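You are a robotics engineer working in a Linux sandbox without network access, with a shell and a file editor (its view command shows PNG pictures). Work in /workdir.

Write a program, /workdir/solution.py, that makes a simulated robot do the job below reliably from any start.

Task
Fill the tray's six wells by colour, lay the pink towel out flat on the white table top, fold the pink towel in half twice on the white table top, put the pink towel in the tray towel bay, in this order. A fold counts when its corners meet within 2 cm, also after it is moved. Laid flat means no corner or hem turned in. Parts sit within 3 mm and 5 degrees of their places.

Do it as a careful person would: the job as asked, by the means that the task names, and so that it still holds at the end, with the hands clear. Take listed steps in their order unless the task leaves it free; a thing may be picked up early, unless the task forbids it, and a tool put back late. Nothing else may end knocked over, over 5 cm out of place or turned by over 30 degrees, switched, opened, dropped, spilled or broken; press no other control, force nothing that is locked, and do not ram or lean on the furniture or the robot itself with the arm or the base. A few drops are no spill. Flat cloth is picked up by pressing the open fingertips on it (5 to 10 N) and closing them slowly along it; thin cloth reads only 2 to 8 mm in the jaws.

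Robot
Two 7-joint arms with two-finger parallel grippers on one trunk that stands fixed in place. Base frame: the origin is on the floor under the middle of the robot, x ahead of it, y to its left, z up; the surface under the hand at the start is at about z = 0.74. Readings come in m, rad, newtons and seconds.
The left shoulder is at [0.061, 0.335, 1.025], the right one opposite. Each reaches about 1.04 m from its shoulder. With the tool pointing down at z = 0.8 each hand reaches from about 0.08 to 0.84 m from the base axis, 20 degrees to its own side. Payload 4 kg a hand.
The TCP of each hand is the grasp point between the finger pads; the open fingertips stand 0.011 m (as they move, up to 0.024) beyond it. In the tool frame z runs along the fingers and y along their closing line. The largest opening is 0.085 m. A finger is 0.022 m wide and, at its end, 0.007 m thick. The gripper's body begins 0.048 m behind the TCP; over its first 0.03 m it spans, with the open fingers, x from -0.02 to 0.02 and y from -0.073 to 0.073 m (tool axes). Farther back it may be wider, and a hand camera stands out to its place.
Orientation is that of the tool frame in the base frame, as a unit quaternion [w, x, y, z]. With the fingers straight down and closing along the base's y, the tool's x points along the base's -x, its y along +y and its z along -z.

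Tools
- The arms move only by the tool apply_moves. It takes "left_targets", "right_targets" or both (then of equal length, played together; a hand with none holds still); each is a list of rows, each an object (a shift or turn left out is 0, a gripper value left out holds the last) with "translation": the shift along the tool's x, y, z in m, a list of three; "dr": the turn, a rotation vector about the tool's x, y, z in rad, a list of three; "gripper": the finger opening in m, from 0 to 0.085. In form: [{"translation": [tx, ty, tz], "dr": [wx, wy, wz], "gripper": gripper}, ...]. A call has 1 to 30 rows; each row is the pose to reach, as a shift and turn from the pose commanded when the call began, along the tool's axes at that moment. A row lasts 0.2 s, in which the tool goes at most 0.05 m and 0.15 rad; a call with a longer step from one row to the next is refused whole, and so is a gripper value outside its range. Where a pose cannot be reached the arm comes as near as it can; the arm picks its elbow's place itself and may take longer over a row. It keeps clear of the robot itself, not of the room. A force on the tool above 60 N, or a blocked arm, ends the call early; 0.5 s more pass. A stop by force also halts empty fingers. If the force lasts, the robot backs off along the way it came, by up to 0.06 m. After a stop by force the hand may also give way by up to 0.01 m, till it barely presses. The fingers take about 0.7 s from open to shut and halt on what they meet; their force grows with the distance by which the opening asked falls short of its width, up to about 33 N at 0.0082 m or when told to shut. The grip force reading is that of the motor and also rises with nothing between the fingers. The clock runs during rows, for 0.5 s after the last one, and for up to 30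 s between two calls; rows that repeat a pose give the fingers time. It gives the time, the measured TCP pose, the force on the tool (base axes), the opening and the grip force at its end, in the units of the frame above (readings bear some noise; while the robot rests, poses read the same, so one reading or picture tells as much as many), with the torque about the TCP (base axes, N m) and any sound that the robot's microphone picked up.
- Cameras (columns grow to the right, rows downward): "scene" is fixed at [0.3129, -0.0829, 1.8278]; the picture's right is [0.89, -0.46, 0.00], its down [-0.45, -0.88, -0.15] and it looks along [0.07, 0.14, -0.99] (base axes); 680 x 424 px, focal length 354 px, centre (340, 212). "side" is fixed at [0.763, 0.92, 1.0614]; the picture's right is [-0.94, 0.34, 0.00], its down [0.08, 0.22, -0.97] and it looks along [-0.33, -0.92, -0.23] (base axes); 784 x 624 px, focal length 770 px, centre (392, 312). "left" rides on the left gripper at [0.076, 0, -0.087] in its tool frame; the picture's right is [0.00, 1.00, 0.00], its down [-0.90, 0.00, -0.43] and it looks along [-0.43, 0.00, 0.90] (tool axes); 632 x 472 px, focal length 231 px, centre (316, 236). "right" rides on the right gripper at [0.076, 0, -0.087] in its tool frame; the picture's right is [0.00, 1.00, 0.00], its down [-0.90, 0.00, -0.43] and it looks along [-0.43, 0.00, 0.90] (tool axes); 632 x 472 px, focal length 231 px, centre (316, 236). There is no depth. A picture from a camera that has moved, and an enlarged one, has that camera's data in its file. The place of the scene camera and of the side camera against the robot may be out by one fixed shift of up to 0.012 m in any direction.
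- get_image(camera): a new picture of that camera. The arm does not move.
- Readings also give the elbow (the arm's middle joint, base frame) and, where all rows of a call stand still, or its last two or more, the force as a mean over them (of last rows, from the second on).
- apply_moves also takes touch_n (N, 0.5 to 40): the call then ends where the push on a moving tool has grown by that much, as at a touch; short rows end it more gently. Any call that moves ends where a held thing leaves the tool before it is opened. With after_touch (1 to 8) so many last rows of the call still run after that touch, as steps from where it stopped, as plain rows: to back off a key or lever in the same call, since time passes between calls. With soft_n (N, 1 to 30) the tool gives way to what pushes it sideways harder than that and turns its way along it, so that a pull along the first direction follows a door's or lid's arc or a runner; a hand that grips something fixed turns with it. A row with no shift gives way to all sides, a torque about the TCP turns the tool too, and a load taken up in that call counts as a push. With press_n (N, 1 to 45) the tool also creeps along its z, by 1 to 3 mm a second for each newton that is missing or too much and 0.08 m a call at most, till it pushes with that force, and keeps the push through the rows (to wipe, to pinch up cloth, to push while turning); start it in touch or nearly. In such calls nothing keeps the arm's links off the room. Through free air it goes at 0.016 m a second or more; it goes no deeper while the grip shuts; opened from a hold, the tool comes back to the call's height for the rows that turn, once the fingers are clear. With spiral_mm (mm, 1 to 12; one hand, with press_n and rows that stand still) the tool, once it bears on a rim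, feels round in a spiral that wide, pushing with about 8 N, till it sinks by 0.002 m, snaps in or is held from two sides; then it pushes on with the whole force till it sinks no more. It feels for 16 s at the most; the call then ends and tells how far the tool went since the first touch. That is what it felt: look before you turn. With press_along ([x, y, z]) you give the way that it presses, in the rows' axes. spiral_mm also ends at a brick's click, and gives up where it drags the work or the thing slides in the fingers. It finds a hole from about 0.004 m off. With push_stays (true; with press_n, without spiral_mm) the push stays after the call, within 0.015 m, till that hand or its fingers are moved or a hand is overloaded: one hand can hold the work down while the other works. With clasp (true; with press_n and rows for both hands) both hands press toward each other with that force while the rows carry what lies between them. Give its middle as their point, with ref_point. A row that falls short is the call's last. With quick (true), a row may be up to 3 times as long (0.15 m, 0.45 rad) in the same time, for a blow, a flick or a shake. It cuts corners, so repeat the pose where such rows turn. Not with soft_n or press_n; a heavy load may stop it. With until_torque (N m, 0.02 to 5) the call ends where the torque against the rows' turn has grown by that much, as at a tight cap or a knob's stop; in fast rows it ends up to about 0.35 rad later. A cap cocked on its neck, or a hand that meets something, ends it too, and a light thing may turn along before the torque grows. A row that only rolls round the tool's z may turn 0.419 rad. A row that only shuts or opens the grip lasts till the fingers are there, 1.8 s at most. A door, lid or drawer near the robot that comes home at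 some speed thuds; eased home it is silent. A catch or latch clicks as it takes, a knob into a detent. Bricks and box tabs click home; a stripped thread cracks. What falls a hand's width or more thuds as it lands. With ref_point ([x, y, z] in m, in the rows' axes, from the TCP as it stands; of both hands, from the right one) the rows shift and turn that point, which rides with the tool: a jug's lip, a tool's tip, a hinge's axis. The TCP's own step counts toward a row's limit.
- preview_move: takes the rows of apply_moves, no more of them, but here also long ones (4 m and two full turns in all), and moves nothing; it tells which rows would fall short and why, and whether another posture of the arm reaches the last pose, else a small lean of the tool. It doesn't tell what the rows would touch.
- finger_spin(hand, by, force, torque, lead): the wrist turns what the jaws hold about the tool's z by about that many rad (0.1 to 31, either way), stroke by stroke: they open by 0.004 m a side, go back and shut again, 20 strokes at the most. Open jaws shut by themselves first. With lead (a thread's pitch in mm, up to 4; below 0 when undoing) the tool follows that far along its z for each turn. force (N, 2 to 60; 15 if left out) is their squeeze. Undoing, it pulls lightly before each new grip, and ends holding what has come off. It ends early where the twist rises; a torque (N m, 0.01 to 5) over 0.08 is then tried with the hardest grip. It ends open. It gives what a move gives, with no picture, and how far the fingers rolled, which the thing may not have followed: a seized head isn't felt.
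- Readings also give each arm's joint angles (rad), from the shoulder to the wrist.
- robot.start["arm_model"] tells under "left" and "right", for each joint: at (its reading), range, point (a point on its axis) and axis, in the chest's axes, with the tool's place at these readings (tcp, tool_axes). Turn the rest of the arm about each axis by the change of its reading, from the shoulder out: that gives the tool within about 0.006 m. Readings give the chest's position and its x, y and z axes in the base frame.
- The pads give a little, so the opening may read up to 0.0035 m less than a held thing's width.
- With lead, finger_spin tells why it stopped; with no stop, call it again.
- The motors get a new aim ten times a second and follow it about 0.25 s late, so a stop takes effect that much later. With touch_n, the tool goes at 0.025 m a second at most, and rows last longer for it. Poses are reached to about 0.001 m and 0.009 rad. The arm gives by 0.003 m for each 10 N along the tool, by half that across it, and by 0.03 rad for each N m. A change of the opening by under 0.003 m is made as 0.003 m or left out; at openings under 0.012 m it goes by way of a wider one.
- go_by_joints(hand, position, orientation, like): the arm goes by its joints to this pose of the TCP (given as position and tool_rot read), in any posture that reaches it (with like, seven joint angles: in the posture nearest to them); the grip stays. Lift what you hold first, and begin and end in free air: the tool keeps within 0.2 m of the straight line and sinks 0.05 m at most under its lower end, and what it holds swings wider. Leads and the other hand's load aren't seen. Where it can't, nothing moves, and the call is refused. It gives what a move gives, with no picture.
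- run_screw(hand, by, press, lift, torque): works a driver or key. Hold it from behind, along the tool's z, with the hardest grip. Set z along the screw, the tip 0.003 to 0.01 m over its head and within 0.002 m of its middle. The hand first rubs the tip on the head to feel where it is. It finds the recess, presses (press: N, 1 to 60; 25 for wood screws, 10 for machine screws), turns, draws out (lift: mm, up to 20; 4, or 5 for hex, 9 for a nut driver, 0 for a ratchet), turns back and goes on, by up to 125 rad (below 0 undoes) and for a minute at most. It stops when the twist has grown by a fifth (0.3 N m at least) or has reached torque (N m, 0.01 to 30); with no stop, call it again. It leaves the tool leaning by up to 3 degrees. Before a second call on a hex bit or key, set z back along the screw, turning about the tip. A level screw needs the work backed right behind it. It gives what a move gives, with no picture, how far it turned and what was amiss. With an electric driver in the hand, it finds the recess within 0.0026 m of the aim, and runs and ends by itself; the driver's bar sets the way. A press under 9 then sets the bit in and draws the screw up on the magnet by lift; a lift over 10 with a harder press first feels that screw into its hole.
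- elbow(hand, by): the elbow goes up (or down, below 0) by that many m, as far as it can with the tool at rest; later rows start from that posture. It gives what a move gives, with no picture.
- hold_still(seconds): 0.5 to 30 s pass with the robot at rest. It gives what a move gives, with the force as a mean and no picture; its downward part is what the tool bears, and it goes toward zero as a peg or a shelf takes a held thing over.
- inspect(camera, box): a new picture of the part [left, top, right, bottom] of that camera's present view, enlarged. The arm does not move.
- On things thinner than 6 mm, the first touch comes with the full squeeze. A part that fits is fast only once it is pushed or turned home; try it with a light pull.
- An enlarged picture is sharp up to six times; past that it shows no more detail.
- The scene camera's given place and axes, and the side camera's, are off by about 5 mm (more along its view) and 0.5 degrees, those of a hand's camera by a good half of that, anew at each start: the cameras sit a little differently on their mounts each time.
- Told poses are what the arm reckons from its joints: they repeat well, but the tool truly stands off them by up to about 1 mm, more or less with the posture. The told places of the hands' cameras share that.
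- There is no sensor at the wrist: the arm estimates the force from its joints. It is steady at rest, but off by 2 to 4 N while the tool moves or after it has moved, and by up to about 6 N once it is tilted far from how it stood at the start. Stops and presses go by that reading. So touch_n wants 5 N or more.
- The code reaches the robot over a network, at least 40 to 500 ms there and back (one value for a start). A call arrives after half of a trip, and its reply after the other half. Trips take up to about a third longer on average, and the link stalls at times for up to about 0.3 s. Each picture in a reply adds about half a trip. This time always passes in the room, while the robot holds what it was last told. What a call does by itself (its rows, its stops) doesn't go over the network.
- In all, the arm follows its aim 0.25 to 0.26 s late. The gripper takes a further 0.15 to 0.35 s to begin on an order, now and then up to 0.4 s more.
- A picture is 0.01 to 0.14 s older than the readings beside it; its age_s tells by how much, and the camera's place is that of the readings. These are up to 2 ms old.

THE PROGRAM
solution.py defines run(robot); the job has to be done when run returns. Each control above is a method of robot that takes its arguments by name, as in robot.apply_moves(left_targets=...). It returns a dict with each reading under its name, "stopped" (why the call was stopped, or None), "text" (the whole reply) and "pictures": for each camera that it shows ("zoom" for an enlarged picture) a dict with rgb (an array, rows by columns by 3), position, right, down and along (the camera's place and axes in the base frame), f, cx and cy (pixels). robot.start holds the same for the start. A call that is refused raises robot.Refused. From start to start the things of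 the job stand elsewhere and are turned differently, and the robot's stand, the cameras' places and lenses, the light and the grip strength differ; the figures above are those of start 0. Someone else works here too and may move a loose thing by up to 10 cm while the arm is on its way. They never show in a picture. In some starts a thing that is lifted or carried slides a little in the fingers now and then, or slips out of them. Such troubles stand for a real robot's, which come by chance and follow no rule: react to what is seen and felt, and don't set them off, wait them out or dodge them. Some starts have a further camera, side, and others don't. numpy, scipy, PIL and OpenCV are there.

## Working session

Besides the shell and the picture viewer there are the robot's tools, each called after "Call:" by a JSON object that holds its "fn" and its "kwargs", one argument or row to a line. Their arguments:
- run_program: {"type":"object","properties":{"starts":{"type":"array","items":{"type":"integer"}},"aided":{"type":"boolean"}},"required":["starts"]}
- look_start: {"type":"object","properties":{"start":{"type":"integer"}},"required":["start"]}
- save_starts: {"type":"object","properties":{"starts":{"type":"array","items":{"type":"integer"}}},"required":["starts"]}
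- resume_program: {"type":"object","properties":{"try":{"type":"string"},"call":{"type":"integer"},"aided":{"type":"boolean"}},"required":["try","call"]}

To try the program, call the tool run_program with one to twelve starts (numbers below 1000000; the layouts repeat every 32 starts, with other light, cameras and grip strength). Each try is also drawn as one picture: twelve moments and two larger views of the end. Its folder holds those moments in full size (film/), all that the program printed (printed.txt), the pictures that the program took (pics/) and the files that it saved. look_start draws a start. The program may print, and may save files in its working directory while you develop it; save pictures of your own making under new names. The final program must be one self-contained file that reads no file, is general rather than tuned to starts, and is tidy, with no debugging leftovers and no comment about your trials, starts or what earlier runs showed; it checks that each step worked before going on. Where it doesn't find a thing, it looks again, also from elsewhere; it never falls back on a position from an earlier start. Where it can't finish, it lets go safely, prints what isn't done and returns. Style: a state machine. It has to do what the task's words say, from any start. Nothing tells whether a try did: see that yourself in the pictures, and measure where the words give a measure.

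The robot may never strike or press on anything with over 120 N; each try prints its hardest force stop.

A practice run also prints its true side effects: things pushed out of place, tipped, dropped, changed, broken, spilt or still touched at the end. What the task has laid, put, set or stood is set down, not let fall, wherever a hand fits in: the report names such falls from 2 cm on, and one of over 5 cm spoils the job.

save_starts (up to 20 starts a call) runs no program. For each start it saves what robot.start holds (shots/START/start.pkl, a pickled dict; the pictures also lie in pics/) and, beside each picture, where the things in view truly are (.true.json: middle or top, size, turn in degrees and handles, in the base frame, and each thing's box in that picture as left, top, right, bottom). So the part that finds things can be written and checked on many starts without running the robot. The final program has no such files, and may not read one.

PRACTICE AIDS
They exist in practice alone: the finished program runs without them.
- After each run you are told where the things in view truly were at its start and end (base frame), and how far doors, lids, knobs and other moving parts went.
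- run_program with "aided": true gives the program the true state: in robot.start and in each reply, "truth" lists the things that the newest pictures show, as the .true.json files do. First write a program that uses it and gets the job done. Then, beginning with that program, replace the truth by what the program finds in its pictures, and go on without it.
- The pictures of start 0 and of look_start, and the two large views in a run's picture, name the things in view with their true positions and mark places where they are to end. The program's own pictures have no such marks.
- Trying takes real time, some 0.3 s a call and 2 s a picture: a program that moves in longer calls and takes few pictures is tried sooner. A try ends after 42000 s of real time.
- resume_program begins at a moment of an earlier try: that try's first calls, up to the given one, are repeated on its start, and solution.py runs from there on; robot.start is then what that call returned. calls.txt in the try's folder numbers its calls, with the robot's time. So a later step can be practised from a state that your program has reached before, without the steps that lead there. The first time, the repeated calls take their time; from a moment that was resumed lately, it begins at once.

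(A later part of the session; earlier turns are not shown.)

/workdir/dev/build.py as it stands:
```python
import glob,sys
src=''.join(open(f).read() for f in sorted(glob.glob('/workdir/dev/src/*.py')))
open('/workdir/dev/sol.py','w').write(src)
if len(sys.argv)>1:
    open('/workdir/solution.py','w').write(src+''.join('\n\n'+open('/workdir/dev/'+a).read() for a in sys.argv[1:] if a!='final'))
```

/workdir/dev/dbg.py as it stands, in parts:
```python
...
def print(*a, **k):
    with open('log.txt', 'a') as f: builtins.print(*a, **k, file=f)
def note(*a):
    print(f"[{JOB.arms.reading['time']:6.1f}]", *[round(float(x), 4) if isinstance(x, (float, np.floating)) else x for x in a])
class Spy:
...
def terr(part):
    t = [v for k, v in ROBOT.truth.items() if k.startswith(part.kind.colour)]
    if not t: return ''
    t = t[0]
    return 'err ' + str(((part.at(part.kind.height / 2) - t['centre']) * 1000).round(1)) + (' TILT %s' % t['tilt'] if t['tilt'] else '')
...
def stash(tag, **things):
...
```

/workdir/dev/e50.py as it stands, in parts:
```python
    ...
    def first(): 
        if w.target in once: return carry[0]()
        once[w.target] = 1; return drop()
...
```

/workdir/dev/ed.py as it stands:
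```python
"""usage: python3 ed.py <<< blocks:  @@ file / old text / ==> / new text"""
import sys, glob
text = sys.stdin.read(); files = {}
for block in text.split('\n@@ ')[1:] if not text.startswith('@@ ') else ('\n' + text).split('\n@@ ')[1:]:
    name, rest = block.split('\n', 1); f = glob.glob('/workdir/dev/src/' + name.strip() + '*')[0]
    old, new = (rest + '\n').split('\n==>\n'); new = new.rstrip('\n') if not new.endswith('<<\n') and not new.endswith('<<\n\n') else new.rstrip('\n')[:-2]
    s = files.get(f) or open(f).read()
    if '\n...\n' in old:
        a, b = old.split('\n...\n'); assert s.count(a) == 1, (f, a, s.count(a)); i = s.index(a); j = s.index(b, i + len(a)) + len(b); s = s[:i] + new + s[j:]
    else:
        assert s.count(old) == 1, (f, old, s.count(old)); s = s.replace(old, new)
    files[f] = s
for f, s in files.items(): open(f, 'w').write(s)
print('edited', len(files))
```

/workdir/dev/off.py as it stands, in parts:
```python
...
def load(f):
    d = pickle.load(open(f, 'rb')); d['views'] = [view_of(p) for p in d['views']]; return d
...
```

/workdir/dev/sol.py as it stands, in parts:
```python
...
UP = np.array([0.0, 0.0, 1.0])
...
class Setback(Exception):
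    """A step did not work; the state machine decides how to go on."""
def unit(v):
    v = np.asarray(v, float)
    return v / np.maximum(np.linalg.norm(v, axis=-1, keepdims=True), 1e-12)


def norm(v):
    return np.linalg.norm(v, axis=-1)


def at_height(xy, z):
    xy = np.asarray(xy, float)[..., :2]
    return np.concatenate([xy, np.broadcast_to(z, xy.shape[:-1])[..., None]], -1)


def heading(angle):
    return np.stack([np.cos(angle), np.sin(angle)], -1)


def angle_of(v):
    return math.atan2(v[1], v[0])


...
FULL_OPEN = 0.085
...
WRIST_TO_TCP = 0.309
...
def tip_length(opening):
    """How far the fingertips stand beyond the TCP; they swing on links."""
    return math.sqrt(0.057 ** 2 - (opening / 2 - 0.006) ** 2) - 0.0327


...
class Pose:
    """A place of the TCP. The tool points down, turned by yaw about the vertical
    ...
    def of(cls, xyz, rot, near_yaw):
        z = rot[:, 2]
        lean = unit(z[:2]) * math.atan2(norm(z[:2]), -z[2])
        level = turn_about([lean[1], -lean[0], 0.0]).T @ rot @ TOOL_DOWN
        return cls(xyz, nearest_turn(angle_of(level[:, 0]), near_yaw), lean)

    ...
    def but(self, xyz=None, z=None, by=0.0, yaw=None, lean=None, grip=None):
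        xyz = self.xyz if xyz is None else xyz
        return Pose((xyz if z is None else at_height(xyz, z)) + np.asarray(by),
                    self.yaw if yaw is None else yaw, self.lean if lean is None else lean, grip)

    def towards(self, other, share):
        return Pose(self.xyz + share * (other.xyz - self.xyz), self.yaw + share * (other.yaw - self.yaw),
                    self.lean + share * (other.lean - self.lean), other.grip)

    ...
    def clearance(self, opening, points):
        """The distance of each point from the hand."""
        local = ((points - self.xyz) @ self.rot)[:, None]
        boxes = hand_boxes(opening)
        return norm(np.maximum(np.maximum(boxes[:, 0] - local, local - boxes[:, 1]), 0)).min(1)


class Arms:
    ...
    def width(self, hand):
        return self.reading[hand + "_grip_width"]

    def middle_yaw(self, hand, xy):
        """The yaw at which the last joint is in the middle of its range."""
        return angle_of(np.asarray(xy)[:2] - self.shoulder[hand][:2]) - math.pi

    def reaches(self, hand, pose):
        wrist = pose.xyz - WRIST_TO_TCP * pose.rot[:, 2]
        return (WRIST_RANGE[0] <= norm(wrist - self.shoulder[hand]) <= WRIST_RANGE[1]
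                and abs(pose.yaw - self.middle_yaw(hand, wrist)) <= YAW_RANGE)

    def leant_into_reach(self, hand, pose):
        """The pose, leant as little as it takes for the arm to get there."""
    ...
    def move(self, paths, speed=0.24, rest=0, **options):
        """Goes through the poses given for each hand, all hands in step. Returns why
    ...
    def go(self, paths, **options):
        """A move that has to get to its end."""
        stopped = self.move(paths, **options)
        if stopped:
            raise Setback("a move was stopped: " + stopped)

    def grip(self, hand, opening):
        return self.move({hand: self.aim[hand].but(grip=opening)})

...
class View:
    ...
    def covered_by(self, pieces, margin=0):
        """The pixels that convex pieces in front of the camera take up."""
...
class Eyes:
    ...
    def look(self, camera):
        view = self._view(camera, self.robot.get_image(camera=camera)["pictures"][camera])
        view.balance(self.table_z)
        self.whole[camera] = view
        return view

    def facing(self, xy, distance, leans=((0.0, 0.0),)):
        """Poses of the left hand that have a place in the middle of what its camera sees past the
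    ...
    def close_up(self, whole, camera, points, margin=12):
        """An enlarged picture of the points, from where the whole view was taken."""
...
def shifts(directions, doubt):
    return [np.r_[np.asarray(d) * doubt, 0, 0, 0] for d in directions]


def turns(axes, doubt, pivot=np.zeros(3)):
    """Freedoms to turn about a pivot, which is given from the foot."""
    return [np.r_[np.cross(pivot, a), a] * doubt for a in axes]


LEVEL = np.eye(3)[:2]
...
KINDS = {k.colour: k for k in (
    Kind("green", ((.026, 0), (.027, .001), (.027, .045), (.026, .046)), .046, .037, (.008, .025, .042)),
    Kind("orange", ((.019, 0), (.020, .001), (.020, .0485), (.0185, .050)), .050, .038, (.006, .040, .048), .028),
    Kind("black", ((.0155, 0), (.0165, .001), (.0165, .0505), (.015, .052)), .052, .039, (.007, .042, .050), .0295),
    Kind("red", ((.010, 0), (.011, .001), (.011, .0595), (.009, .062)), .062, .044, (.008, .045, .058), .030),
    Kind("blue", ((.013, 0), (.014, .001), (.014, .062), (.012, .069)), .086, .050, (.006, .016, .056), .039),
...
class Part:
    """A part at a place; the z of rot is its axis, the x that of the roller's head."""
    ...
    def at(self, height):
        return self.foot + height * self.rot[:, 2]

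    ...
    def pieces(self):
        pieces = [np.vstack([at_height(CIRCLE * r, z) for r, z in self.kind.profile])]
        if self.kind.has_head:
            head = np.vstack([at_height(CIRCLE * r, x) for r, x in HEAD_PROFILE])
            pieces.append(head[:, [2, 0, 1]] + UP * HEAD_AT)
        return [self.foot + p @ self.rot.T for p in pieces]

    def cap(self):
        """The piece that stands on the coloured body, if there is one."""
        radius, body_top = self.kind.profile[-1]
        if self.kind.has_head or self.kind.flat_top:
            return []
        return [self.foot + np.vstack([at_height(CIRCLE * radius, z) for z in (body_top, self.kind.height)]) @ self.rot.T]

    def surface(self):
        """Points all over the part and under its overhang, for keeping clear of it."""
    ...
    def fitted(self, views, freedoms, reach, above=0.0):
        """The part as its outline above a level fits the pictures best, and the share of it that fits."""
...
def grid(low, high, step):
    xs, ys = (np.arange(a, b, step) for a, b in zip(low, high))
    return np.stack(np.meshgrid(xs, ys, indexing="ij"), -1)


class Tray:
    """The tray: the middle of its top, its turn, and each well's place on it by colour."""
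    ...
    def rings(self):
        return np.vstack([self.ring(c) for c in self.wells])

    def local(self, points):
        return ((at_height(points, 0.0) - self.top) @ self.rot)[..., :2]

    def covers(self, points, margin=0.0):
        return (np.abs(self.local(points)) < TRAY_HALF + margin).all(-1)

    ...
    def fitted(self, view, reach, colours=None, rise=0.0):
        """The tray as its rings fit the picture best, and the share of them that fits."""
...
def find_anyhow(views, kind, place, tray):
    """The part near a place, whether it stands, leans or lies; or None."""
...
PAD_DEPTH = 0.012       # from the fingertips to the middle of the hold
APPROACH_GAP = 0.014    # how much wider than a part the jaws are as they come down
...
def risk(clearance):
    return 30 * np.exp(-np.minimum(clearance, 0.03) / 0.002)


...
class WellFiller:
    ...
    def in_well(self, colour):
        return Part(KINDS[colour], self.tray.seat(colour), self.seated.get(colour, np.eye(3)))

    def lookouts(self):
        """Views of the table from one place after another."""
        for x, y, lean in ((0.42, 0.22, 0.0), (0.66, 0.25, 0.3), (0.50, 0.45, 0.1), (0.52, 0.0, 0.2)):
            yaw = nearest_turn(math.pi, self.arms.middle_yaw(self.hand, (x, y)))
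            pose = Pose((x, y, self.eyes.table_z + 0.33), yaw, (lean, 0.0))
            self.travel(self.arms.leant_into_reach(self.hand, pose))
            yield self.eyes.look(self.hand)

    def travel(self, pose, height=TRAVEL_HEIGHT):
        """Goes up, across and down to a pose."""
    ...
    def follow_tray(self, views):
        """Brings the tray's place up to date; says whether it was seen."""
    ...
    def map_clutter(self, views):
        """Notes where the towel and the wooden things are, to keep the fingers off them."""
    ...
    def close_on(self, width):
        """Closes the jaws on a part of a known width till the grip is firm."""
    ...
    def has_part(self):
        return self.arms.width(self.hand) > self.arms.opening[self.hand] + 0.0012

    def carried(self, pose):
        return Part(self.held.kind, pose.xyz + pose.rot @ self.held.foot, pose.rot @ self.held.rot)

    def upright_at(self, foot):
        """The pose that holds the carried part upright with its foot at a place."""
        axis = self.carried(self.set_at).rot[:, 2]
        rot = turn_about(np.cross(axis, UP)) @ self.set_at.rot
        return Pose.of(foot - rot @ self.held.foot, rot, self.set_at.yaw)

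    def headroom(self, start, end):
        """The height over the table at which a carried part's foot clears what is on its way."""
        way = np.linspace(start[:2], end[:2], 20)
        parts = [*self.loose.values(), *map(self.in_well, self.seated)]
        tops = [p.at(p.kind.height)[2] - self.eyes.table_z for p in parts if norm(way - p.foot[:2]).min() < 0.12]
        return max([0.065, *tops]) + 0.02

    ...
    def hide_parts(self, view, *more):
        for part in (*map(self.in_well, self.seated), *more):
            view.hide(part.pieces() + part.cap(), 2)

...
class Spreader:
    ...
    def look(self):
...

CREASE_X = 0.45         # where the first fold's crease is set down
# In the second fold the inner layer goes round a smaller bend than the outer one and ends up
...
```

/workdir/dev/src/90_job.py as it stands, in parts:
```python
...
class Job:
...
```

```bash
cd /workdir/dev; cp -r src src_ctx9; python3 ed.py <<'EOF'
@@ 00
import functools
==>
import copy
import functools
@@ 00
def turn_about(rotvec):
    return Rotation.from_rotvec(rotvec).as_matrix()
==>
def turn_about(rotvec):
    return Rotation.from_rotvec(rotvec).as_matrix()


def raising(direction):
    """The least turn that makes a direction point up."""
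    return turn_about(unit(np.cross(direction, UP)) * math.acos(np.clip(direction[2], -1, 1)))
@@ 20
    def hide_hand(self, pose, opening):
==>
    def without(self, pieces):
        """A copy of the view in which convex pieces are hidden too."""
        view = copy.copy(self)
        view.hidden = self.hidden | self.covered_by(pieces, 2)
        return view

    def hide_hand(self, pose, opening):
@@ 35
def likely_place(views, kind, places, table_z):
    """The point over the places at which the views agree best on a part's colour."""
==>
def likely_places(views, kind, places, table_z):
    """The few points over the places at which the views agree best on a part's colour."""
@@ 35
                       for level in shown / (seen + 0.7)])
    return points.reshape(-1, 3)[scores.argmax()], scores.max()
==>
                       for level in shown / (seen + 0.7)])
    for _ in range(3):
        best = points.reshape(-1, 3)[scores.argmax()]
        note('likely', best, scores.max())
        yield best
        scores[:, norm(places - best[:2]) < 0.05] = -1
@@ 40
        self.held = None            # the part in the hand, in the tool's frame
==>
        self.held = None            # the part in the hand, in the tool's frame
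        self.insertions = 0         # tried since the part was taken
@@ 40
        if not self.loose:
            raise Setback("no part is in sight")
        note('found'
==>
        note('found'
@@ 40
        if not self.loose:
            return "survey"
        holds =
==>
        if not self.loose:
            self.target = next(colour for colour in KINDS if colour not in self.seated)
            return "search"
        holds =
@@ 40
        del self.loose[self.target]
        return "carry"
==>
        self.insertions = 0
        del self.loose[self.target]
        return "carry"
@@ 40
        axis = self.carried(self.set_at).rot[:, 2]
        rot = turn_about(np.cross(axis, UP)) @ self.set_at.rot
==>
        rot = raising(self.carried(self.set_at).rot[:, 2]) @ self.set_at.rot
@@ 40
        self.held.foot += pose.rot.T @ UP * (-0.0005 - rise)
        return "carry"
==>
        self.held.foot += pose.rot.T @ UP * (-0.0005 - rise)
        self.insertions += 1
        if self.insertions == 4:
            raise Setback(f"the {self.target} part does not go into its well")
        return "carry"
@@ 40
        """Lets go of the part, withdraws and looks whether it sits in its well."""
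==>
        """Lets go of the part on the floor of its well and withdraws."""
@@ 40
    def check(self):
...
        return "find room"
==>
    # -- checking

    def well_views(self):
        """Enlarged pictures of the row of wells from three sides."""
        views = []
        for turn in (-1.3, 0.0, 1.3):
            middle = self.tray.rings().mean(0)
            pose = Pose(at_height(middle, self.eyes.table_z + 0.22), self.arms.middle_yaw(self.hand, middle) + turn)
            self.travel(self.arms.leant_into_reach(self.hand, pose.but(by=0.04 * pose.rot[:, 0])))
            points = np.vstack([piece for colour in KINDS for piece in self.in_well(colour).pieces()])
            views.append(self.eyes.close_up(self.eyes.look(self.hand), self.hand, points))
        return views

    def sits(self, colour, views):
        """Whether the views show a part upright on the floor of its well. Notes it as seated or not."""
        kind, seat = KINDS[colour], self.tray.seat(colour)
        self.seated.pop(colour, None)
        views = [view.without([piece for other in map(self.in_well, self.seated) for piece in other.pieces() + other.cap()
                               if norm(other.foot - view.place) < norm(seat - view.place) + 0.005]) for view in views]
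        freedoms = shifts(LEVEL, 0.001) + shifts([UP], 0.003) + turns(LEVEL, 0.03) + turns([UP], 0.3 * kind.has_head)
        guesses = [Part(kind, foot, turn_about(UP * spin)) for foot in (seat, self.tray.well(colour))
                   for spin in (np.arange(8) * math.pi / 8 if kind.has_head else [0.0])]
        part, share = max((guess.fitted(views, freedoms, 0.004, above=self.tray.top[2] + 0.004) for guess in guesses),
                          key=lambda fit: fit[1])
        note('sits', colour, share, (part.foot - seat) * 1000, math.degrees(part.tilt))
        if share > 0.3 and (np.abs(part.foot - seat) < [0.003, 0.003, 0.006]).all() and part.tilt < 0.07:
            self.seated[colour] = turn_about(UP * angle_of(part.rot[:, 0]))
        return colour in self.seated

    def sight_tray(self):
        """Brings the tray's place up to date from the first lookout that shows it."""
        for view in self.lookouts():
            self.hide_parts(view)
            if self.follow_tray([view]):
                return
        raise Setback("the tray is not in sight")

    def check(self):
        """Sees that every part sits in its well."""
        self.sight_tray()
        views = self.well_views()
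        stash('wells', views=views, tray=self.tray, seated=self.seated)
        for self.target in KINDS:
            if not self.sits(self.target, views):
                raise Setback(f"the {self.target} part does not sit in its well")
        return "find room"
EOF
cat > src/45_rescue.py <<'EOF'


# ------------------------------------------------------------------ bringing back a part that has fallen

SLANTS = (0.0, 0.3, 0.6, 0.8, math.pi / 2)      # of the fingers against a part's axis
STANDING_SLANT = 0.9                            # up to which the hand can stand the part up
DEPTHS = (PAD_DEPTH, 0.006, 0.002, -0.002, -0.006)
RESCUE_HEIGHT = 0.19


def body_holds(part):
    """Ways to hold a part by its round body, however it lies: how poor the hold is, and the tool's place and axes."""
    kind, axis = part.kind, part.rot[:, 2]
    level = unit(np.cross(axis, UP)) if part.tilt > 0.02 else part.rot[:, 1]
    for spin, slant, flip in itertools.product(np.arange(24) * math.pi / 12, SLANTS, (1, -1)):
        closing = turn_about(axis * spin) @ level
        fingers = turn_about(closing * slant) @ -axis
        if fingers[2] < -0.55 and abs(closing[2]) < 0.45:
            rot = np.array([np.cross(flip * closing, fingers), flip * closing, fingers]).T
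            for share, depth in itertools.product((0.5, 0.62, 0.8), DEPTHS if slant > 0.5 else DEPTHS[:1]):
                past_axis = depth * math.sin(slant) + 0.011 * math.cos(slant)
                poor = (100 * max(0.0, 0.010 - past_axis) + 3 * (past_axis < 0.002) + 2 * (slant > STANDING_SLANT)
                        + abs(share - 0.62) + 2 * abs(closing[2]) + (1 + fingers[2]))
                yield poor, part.at(share * kind.profile[-1][1]) - fingers * (tip_length(2 * kind.radius) - depth), rot


class Rescuer:
    """The states that find a part which is not where it should be, and stand it on the table again."""

    def __init__(self, wells):
        self.wells, self.arms, self.eyes, self.hand = wells, wells.arms, wells.eyes, wells.hand
        self.part = None
        self.chance = np.random.default_rng(0)

    def search(self):
        """Looks for the target in its well, then all over the table and the tray."""
        wells, colour = self.wells, self.wells.target
        wells.loose.pop(colour, None)
        views = list(wells.lookouts())
        wells.follow_tray(views)
        wells.map_clutter(views)
        if wells.sits(colour, wells.well_views()):
            return "choose"
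        part = self.part = self.find(KINDS[colour], views)
        note('astray', part.foot, math.degrees(part.tilt), terr(part))
        if part.tilt > 0.1 or wells.tray.covers(part.foot):
            return "pick up"
        wells.loose[colour] = Part(part.kind, at_height(part.foot, self.eyes.table_z), raising(part.rot[:, 2]) @ part.rot)
        return "choose"

    def find(self, kind, views):
        """Takes a close look from three sides at each place that shows a part's colour."""
        eyes, tray = self.eyes, self.wells.tray
        ring = [tray.ring(kind.colour, 0.002)]
        places = grid(tray.top[:2] - [0.12, 0.5], tray.top[:2] + [0.5, 0.17], 0.004)
        for place in likely_places([view.without(ring) for view in views], kind, places, eyes.table_z):
            close = []
            for pose in eyes.facing(place[:2], 0.29, 0.4 * heading(np.radians([0, 120, 240]))):
                self.wells.travel(pose)
                box = place + 0.07 * np.vstack([np.eye(3), -np.eye(3)])
                close.append(eyes.close_up(eyes.look(self.hand), self.hand, box, margin=0).without(ring))
            part = find_anyhow(close, kind, place, tray)
            if part:
                return part
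        raise Setback(f"the {kind.colour} part is not in sight")

    def posed(self, xyz, rot):
        """The pose at a place if the arm gets there and above it, else None."""
        pose = Pose.of(xyz, rot, self.arms.middle_yaw(self.hand, xyz - WRIST_TO_TCP * rot[:, 2]))
        inward = pose.lean @ unit((self.arms.shoulder[self.hand] - xyz)[:2])
        reached = all(self.arms.reaches(self.hand, pose.but(by=UP * up)) for up in (0.0, 0.08))
        return pose if reached and inward < 0.5 else None

    def risk_at(self, middle):
        """A function that tells what a pose near a place risks with the ground and with the other things."""
        wells = self.wells
        ground = wells.tray.ground(np.vstack([grid(middle[:2] - half, middle[:2] + half, step).reshape(-1, 2)
                                              for half, step in ((0.055, 0.003), (0.16, 0.012))]))
        parts = [part.surface() for part in (*wells.loose.values(), *map(wells.in_well, wells.seated))]
        parts, clutter = (points[norm((points - middle)[:, :2]) < 0.2] for points in (
            np.vstack([np.zeros((0, 3)), *parts]), wells.clutter[~wells.tray.covers(wells.clutter, 0.01)]))

        def risked(pose, opening):
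            over, off_parts, off_clutter = (pose.clearance(opening, points).min(initial=1.0) for points in (ground, parts, clutter))
            return 20 * (over < 0.0005) + 0.03 * risk(over) + 0.5 * risk(off_parts) + 0.05 * risk(off_clutter)
        return risked

    def pick_up(self):
        """Comes down round the part at a slant from which it can be stood up, or else from straight above."""
        wells, arms, hand, part = self.wells, self.arms, self.hand, self.part
        opening = 2 * part.kind.radius + APPROACH_GAP
        risked, own = self.risk_at(part.at(part.kind.height / 2)), np.vstack(part.pieces() + part.cap())
        least, best = 20.0, None
        for cost, xyz, rot in sorted(body_holds(part), key=lambda hold: hold[0]):
            pose = self.posed(xyz, rot) if cost < least else None
            if pose:
                cost += risked(pose, opening) + 0.3 * risk(pose.clearance(opening, own).min()) + 0.3 * self.chance.random()
                if cost < least:
                    least, best = cost, pose
        if best is None:
            raise Setback(f"the fingers find no room round the {part.kind.colour} part")
        note('pick', least, best.xyz, best.yaw, best.lean, 'slant', math.degrees(math.acos(-best.rot[:, 2] @ part.rot[:, 2])))
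        wells.travel(best.but(by=UP * 0.06, grip=opening), RESCUE_HEIGHT)
        arms.move({hand: best}, touch_n=7)
        pose = arms.pose(hand)
        if norm(pose.xyz - best.xyz) > 0.004:
            raise Setback(f"the fingers do not get down round the {part.kind.colour} part")
        wells.close_on(2 * part.kind.radius)
        wells.held = Part(part.kind, (part.foot - pose.xyz) @ pose.rot, pose.rot.T @ part.rot)
        return "set down"

    def free_place(self):
        """A place on the table within easy reach that is far from all things."""
        wells = self.wells
        places = grid((wells.tray.top[0], -0.1), (0.7, wells.tray.top[1] + 0.13), 0.01).reshape(-1, 2)
        places = places[~wells.tray.covers(places, 0.06)]
        things = np.vstack([wells.clutter[::5], *(part.surface()[::7] for part in wells.loose.values())])[:, :2]
        room = np.minimum(norm(places[:, None] - things).min(1, initial=1.0), 0.13)
        return places[(room - 0.1 * norm(places - self.arms.shoulder[self.hand][:2])).argmax()]

    def setting_pose(self):
        """The pose that has the held part on the table: upright if the hold allows, else with its top to the robot."""
        wells, now = self.wells, self.arms.aim[self.hand]
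        kind, axis = wells.held.kind, wells.carried(now).rot[:, 2]
        stands = -axis @ now.rot[:, 2] > math.cos(STANDING_SLANT)
        level = raising(axis if stands else -now.rot[:, 2]) @ now.rot
        place = at_height(self.free_place(), self.eyes.table_z)
        risked, options = self.risk_at(place), []
        for spin in np.arange(24) * math.pi / 12:
            rot = turn_about(UP * spin) @ level
            part = wells.carried(Pose.of(np.zeros(3), rot, 0.0))
            pose = self.posed(place - at_height(part.at(kind.height / 2), np.vstack(part.pieces())[:, 2].min()), rot)
            if pose:
                to_robot = (part.rot[:2, 2] - rot[:2, 2]) @ unit((self.arms.shoulder[self.hand] - place)[:2])
                options.append((risked(pose, FULL_OPEN / 2 + kind.radius) - to_robot + 0.1 * abs(pose.yaw - now.yaw), pose))
        if not options:
            raise Setback(f"there is no place to set the {kind.colour} part down")
        return min(options, key=lambda option: option[0])[1]

    def set_down(self):
        """Puts the part that is still in the hand on the table, and withdraws the open hand."""
        wells, arms, hand = self.wells, self.arms, self.hand
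        if wells.held and wells.has_part():
            pose = self.setting_pose()
            note('set', pose.xyz, pose.yaw, pose.lean)
            arms.go({hand: arms.aim[hand].but(by=UP * 0.04)}, speed=0.1)
            wells.travel(pose.but(by=UP * 0.03), RESCUE_HEIGHT)
            if wells.has_part():
                arms.move({hand: pose.but(by=-UP * 0.015)}, touch_n=6)
                note('set at', (arms.pose(hand).xyz - pose.xyz) * 1000, terr(wells.carried(arms.pose(hand))))
        wells.held = None
        arms.grip(hand, min(FULL_OPEN, max(arms.opening[hand], arms.width(hand) + APPROACH_GAP)))
        arms.move({hand: arms.aim[hand].but(by=-0.05 * arms.aim[hand].rot[:, 2])}, speed=0.1)
        return "search"
EOF
python3 ed.py <<'EOF'
@@ 90
        self.cloth = ClothHands
==>
        self.rescuer = rescuer = Rescuer(wells)
        self.cloth = ClothHands
@@ 90
            "choose": (wells.choose, "survey", 25),
...
            "check wells": (wells.check, "survey", 6),
==>
            "choose": (wells.choose, "search", 40),
            "approach": (wells.approach, "search", 50),
            "grasp": (wells.grasp, "set down", 40),
            "carry": (wells.carry, "set down", 60),
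            "insert": (wells.insert, "set down", 50),
            "release": (wells.release, "search", 20),
            "check wells": (wells.check, "search", 12),
            "search": (rescuer.search, "search", 30),
            "pick up": (rescuer.pick_up, "set down", 20),
            "set down": (rescuer.set_down, "set down", 30),
@@ 90
            "let go": (self.let_go, "survey", 10),
==>
@@ 90
    def let_go(self):
...
        return "survey"

==>
EOF
cat > e51.py <<'EOF'
def run(robot):
    global JOB, ROBOT
    ROBOT = Spy(robot); JOB = Job(ROBOT); w, arms, eyes = JOB.wells, JOB.arms, JOB.eyes
    rng = np.random.default_rng(int(robot.start['left_position'][0] * 1e5))
    carry = JOB.states['carry']; once = {}
    victims = set(rng.choice(list(KINDS), 2, replace=False)) | {'purple' if rng.random() < 0.5 else 'red'}
    def drop():
        c = w.target
        if c in once or c not in victims: return carry[0]()
        once[c] = 1
        part, well = w.carried(arms.pose('left')), w.tray.well(c)
        beyond = well[:2] + (1.7 * part.kind.radius + 0.003) * heading(w.set_at.yaw)
        goal = w.upright_at(at_height(beyond, 0.74 + w.headroom(part.foot, well)))
        up = arms.aim['left'].but(z=goal.xyz[2])
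        arms.go({'left': arms.leant_into_reach('left', up)})
        k0 = rng.integers(1, 6)
        path = [arms.leant_into_reach('left', up.towards(goal, k / 6)).but(grip=part.kind.grip_width + 0.015 if k > k0 else None) for k in range(1, 7)]
        arms.move({'left': path}, rest=5)
        arms.grip('left', part.kind.grip_width - 0.004)
        note('DROPPED', c, k0, 'call', ROBOT.n)
        raise Setback('dropped')
    JOB.states['carry'] = (drop,) + carry[1:]
    JOB.states['find room'] = (lambda: 'done', 'done', 3)
    JOB.run()
EOF
python3 build.py dbg.py e51.py; cd ..; python3 -c "import solution"; cat dev/src/90_job.py | sed -n 1,30p
```

```text
edited 4
edited 1


# ------------------------------------------------------------------ the state machine

class Job:
    def __init__(self, robot):
        self.arms = Arms(robot)
        self.eyes = Eyes(robot, self.arms)
        self.wells = wells = WellFiller(self.arms, self.eyes)
        self.rescuer = rescuer = Rescuer(wells)
        self.cloth = ClothHands(self.arms, self.eyes)
        self.spreader = spreader = Spreader(self.cloth)
        self.folder = folder = Folder(self.cloth)
        # state: (what it does, the state that follows a setback, how often it may be entered)
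        self.states = {
            "prepare": (self.prepare, "prepare", 2),
            "locate tray": (wells.locate_tray, "locate tray", 4),
            "survey": (wells.survey, "survey", 10),
            "choose": (wells.choose, "search", 40),
            "approach": (wells.approach, "search", 50),
            "grasp": (wells.grasp, "set down", 40),
            "carry": (wells.carry, "set down", 60),
            "insert": (wells.insert, "set down", 50),
            "release": (wells.release, "search", 20),
            "check wells": (wells.check, "search", 12),
            "search": (rescuer.search, "search", 30),
            "pick up": (rescuer.pick_up, "set down", 20),
            "set down": (rescuer.set_down, "set down", 30),
            "find room": (lambda: spreader.find_room(wells.tray), "find room", 3),
            "look at towel": (spreader.look, "look at towel", 60),
```

```bash
cd /workdir/dev; cat > t22.py <<'EOF'
from off import *
import time, types
sol.terr=lambda p:''
fits=pickle.load(open('fits.pkl','rb'))
for f,(foot,rot) in fits.items():
    d=load(f); c=d['colour']; n=f.split('start')[1].split('/')[0]
    robot=types.SimpleNamespace(start=pickle.load(open(f'../shots/{n}/start.pkl','rb')))
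    job=Job(robot); w=job.wells; r=job.rescuer; arms=job.arms
    w.tray=Tray(**d['tray_']); w.seated=d['seated']; w.loose={k:Part(KINDS[k],*v) for k,v in d['loose'].items()}; w.map_clutter(d['views'][:4])
    r.part=part=Part(KINDS[c],foot,rot); N=[]; sol.note=lambda *a:N.append(a)
    def travel(p,h=0): arms.aim['left']=p
    w.travel=travel; arms.move=lambda paths,**k: arms.aim.update(paths); arms.pose=lambda h: arms.aim[h]; w.close_on=lambda x:None
    t0=time.time()
    pl=[p for p in likely_places([v.without([w.tray.ring(c,.002)]) for v in d['views'][:4]],KINDS[c],grid(w.tray.top[:2] - [0.12, 0.5], w.tray.top[:2] + [0.5, 0.17], 0.004),0.74)]
    print(n,c,'tilt %.0f'%math.degrees(part.tilt),'local',(w.tray.local(part.at(.03))*1000).round(),'cand',[int(norm(p-part.at(.03))*1000) for p in pl],end=' ')
    try:
        r.pick_up(); a=N[-1]; t1=time.time(); s=r.setting_pose()
        print('cost %.1f lean %.2f slant %.0f z %.0f'%(a[1],norm(a[4]),a[6],a[2][2]*1000-740),'| set',s.xyz.round(2),s.lean.round(2),'dyaw %.1f'%(s.yaw-a[3]),'%.1f %.1f'%(t1-t0,time.time()-t1))
    except Setback as e: print(e)
EOF
python3 t22.py
```

```text
0 red tilt 0 local [-55.  73.] cand [11, 73, 75] cost 0.4 lean 0.30 slant 17 z 74 | set [0.34 0.03 0.79] [ 0.  -0.3] dyaw 2.4 0.2 0.1
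0 orange tilt 1 local [-43. 125.] cand [29, 68, 50] Traceback (most recent call last):
  File "/workdir/dev/t22.py", line 17, in <module>
    r.pick_up(); a=N[-1]; t1=time.time(); s=r.setting_pose()
    ~~~~~~~~~^^
  File "/workdir/dev/sol.py", line 1459, in pick_up
    note('pick', least, best.xyz, best.yaw, best.lean, 'slant', math.degrees(math.acos(-best.rot[:, 2] @ part.rot[:, 2])))
                                                                             ~~~~~~~~~^^^^^^^^^^^^^^^^^^^^^^^^^^^^^^^^^^
ValueError: math domain error
```

```bash
cd /workdir/dev; sed -i "s/math.acos(-best.rot\[:, 2\] @ part.rot\[:, 2\])/math.acos(min(1, -best.rot[:, 2] @ part.rot[:, 2]))/" src/45_rescue.py; python3 build.py; python3 t22.py
```

```text
0 red tilt 0 local [-55.  73.] cand [11, 73, 75] cost 0.4 lean 0.30 slant 17 z 74 | set [0.34 0.03 0.79] [ 0.  -0.3] dyaw 2.4 0.3 0.1
0 orange tilt 1 local [-43. 125.] cand [29, 68, 50] cost 0.3 lean 0.01 slant 0 z 66 | set [0.34 0.03 0.78] [-0.  0.] dyaw 0.0 0.3 0.0
0 green tilt 1 local [53. 82.] cand [13, 70, 75] cost 0.3 lean 0.02 slant 0 z 61 | set [0.34 0.03 0.78] [0. 0.] dyaw -0.3 0.3 0.0
0 blue tilt 90 local [-31. -19.] cand [19, 37, 112] cost 3.3 lean 0.26 slant 90 z 37 | set [0.34 0.04 0.77] [ 0. -0.] dyaw -0.5 0.1 0.0
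0 purple tilt 101 local [90. 48.] cand [72, 8, 131] cost 1.1 lean 0.96 slant 46 z 41 | set [0.34 0.05 0.8 ] [-0.03 -0.8 ] dyaw 0.5 0.1 0.0
17 red tilt 90 local [239. -32.] cand [20, 30, 107] cost 2.5 lean 0.00 slant 90 z 29 | set [ 0.34 -0.    0.77] [0. 0.] dyaw 2.1 0.0 0.0
17 orange tilt 90 local [167.  36.] cand [8, 125, 334] cost 2.2 lean 0.00 slant 90 z 31 | set [ 0.34 -0.01  0.77] [0. 0.] dyaw 1.3 0.0 0.0
17 green tilt 1 local [135. 138.] cand [31, 69, 46] cost 0.3 lean 0.01 slant 0 z 37 | set [ 0.34 -0.01  0.78] [-0. -0.] dyaw 0.0 0.4 0.0
17 blue tilt 0 local [-55.  75.] cand [39, 24, 579] cost 0.4 lean 0.30 slant 17 z 78 | set [ 0.34 -0.01  0.79] [-0.02 -0.3 ] dyaw 1.8 0.3 0.0
17 purple tilt 88 local [359. 121.] cand [74, 9, 75] cost 1.3 lean 0.73 slant 46 z 27 | set [0.34 0.01 0.8 ] [-0.02 -0.8 ] dyaw 1.6 0.1 0.0
21 black tilt 91 local [ 180. -225.] cand [11, 334, 486] cost 2.3 lean 0.01 slant 90 z 27 | set [ 0.34 -0.06  0.77] [0. 0.] dyaw 1.0 0.0 0.0
21 red tilt 90 local [ 160. -128.] cand [16, 34, 83] cost 2.6 lean 0.01 slant 90 z 29 | set [ 0.34 -0.05  0.77] [-0. -0.] dyaw -0.5 0.3 0.0
21 blue tilt 78 local [66. 43.] cand [26, 31, 573] cost 3.5 lean 0.33 slant 90 z 44 | set [ 0.34 -0.06  0.77] [-0.  0.] dyaw 1.0 0.1 0.0
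21 orange tilt 0 local [  7. 113.] cand [51, 36, 257] cost 0.3 lean 0.01 slant 0 z 66 | set [ 0.34 -0.06  0.78] [0. 0.] dyaw 0.0 0.3 0.0
21 purple tilt 88 local [218. -61.] cand [70, 5, 75] cost 1.2 lean 0.74 slant 46 z 30 | set [ 0.34 -0.04  0.82] [-0.06 -0.8 ] dyaw 1.8 0.1 0.0
27 red tilt 90 local [ 197. -185.] cand [18, 31, 78] cost 2.5 lean 0.00 slant 90 z 30 | set [ 0.34 -0.05  0.77] [0. 0.] dyaw 1.8 0.0 0.0
27 green tilt 54 local [80. 97.] cand [24, 75, 44] cost 0.3 lean 0.34 slant 34 z 56 | set [ 0.34 -0.05  0.78] [ 0.44 -0.41] dyaw 0.0 0.1 0.0
27 purple tilt 0 local [100.  64.] cand [18, 118, 96] cost 0.5 lean 0.80 slant 46 z 77 | set [ 0.34 -0.05  0.79] [ 0.04 -0.8 ] dyaw -0.5 0.7 0.0
3 blue tilt 88 local [231.  91.] cand [15, 36, 68] cost 18.9 lean 0.03 slant 90 z 26 | set [ 0.58 -0.08  0.77] [ 0. -0.] dyaw 1.8 0.1 0.0
3 green tilt 91 local [181.  73.] cand [14, 60, 647] cost 2.2 lean 0.02 slant 90 z 35 | set [ 0.58 -0.07  0.78] [0. 0.] dyaw 1.6 0.0 0.0
3 purple tilt 88 local [  7. -73.] cand [70, 6, 70] cost 2.9 lean 0.04 slant 90 z 30 | set [ 0.34 -0.05  0.77] [ 0. -0.] dyaw -0.3 0.0 0.0
9 red tilt 6 local [30. -2.] cand [24, 56, 368] cost 0.3 lean 0.20 slant 17 z 56 | set [ 0.34 -0.06  0.79] [-0.06 -0.29] dyaw 1.3 0.2 0.0
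```

```bash
cd /workdir/dev; python3 ed.py <<'EOF'
@@ 45
        return places[(room - 0.1 * norm(places - self.arms.shoulder[self.hand][:2])).argmax()]
==>
        return places[(room - 0.15 * np.abs(norm(places - self.arms.shoulder[self.hand][:2]) - 0.56)).argmax()]
@@ 45
        if best is None:
==>
        if least > 6 and wells.loose:
            return "choose"
        if best is None:
@@ 45
        """Comes down round the part at a slant from which it can be stood up, or else from straight above."""
==>
        """Comes down round the part at a slant from which it can be stood up, or else from straight above.
        Where other parts are in the way, these go first."""
EOF
python3 build.py dbg.py e51.py; python3 t22.py | cut -c1-200 | head -8; cd ..; python3 -c "import solution"
```

```text
edited 1
0 red tilt 0 local [-55.  73.] cand [11, 73, 75] cost 0.4 lean 0.30 slant 17 z 74 | set [ 0.41 -0.1   0.79] [ 0.  -0.3] dyaw 2.4 0.2 0.1
0 orange tilt 1 local [-43. 125.] cand [29, 68, 50] cost 0.3 lean 0.01 slant 0 z 66 | set [ 0.41 -0.1   0.78] [-0.  0.] dyaw -0.0 0.3 0.0
0 green tilt 1 local [53. 82.] cand [13, 70, 75] cost 0.3 lean 0.02 slant 0 z 61 | set [ 0.41 -0.1   0.78] [0. 0.] dyaw -0.3 0.3 0.0
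0 blue tilt 90 local [-31. -19.] cand [19, 37, 112] cost 3.3 lean 0.26 slant 90 z 37 | set [ 0.49 -0.02  0.77] [ 0. -0.] dyaw -0.5 0.1 0.0
0 purple tilt 101 local [90. 48.] cand [72, 8, 131] cost 1.1 lean 0.96 slant 46 z 41 | set [ 0.49 -0.    0.8 ] [ 0.18 -0.78] dyaw 0.8 0.1 0.0
17 red tilt 90 local [239. -32.] cand [20, 30, 107] cost 2.5 lean 0.00 slant 90 z 29 | set [ 0.41 -0.1   0.77] [-0.  0.] dyaw -2.6 0.0 0.0
17 orange tilt 90 local [167.  36.] cand [8, 125, 334] cost 2.2 lean 0.00 slant 90 z 31 | set [ 0.41 -0.1   0.77] [0. 0.] dyaw 1.3 0.0 0.0
17 green tilt 1 local [135. 138.] cand [31, 69, 46] cost 0.3 lean 0.01 slant 0 z 37 | set [ 0.41 -0.1   0.78] [-0. -0.] dyaw 0.0 0.3 0.0Traceback (most recent call last):
  File "/workdir/dev/t22.py", line 17, in <module>
    r.pick_up(); a=N[-1]; t1=time.time(); s=r.setting_pose()
                                            ~~~~~~~~~~~~~~^^
  File "/workdir/dev/sol.py", line 1484, in setting_pose
    kind, axis = wells.held.kind, wells.carried(now).rot[:, 2]
                 ^^^^^^^^^^^^^^^
AttributeError: 'NoneType' object has no attribute 'kind'
```

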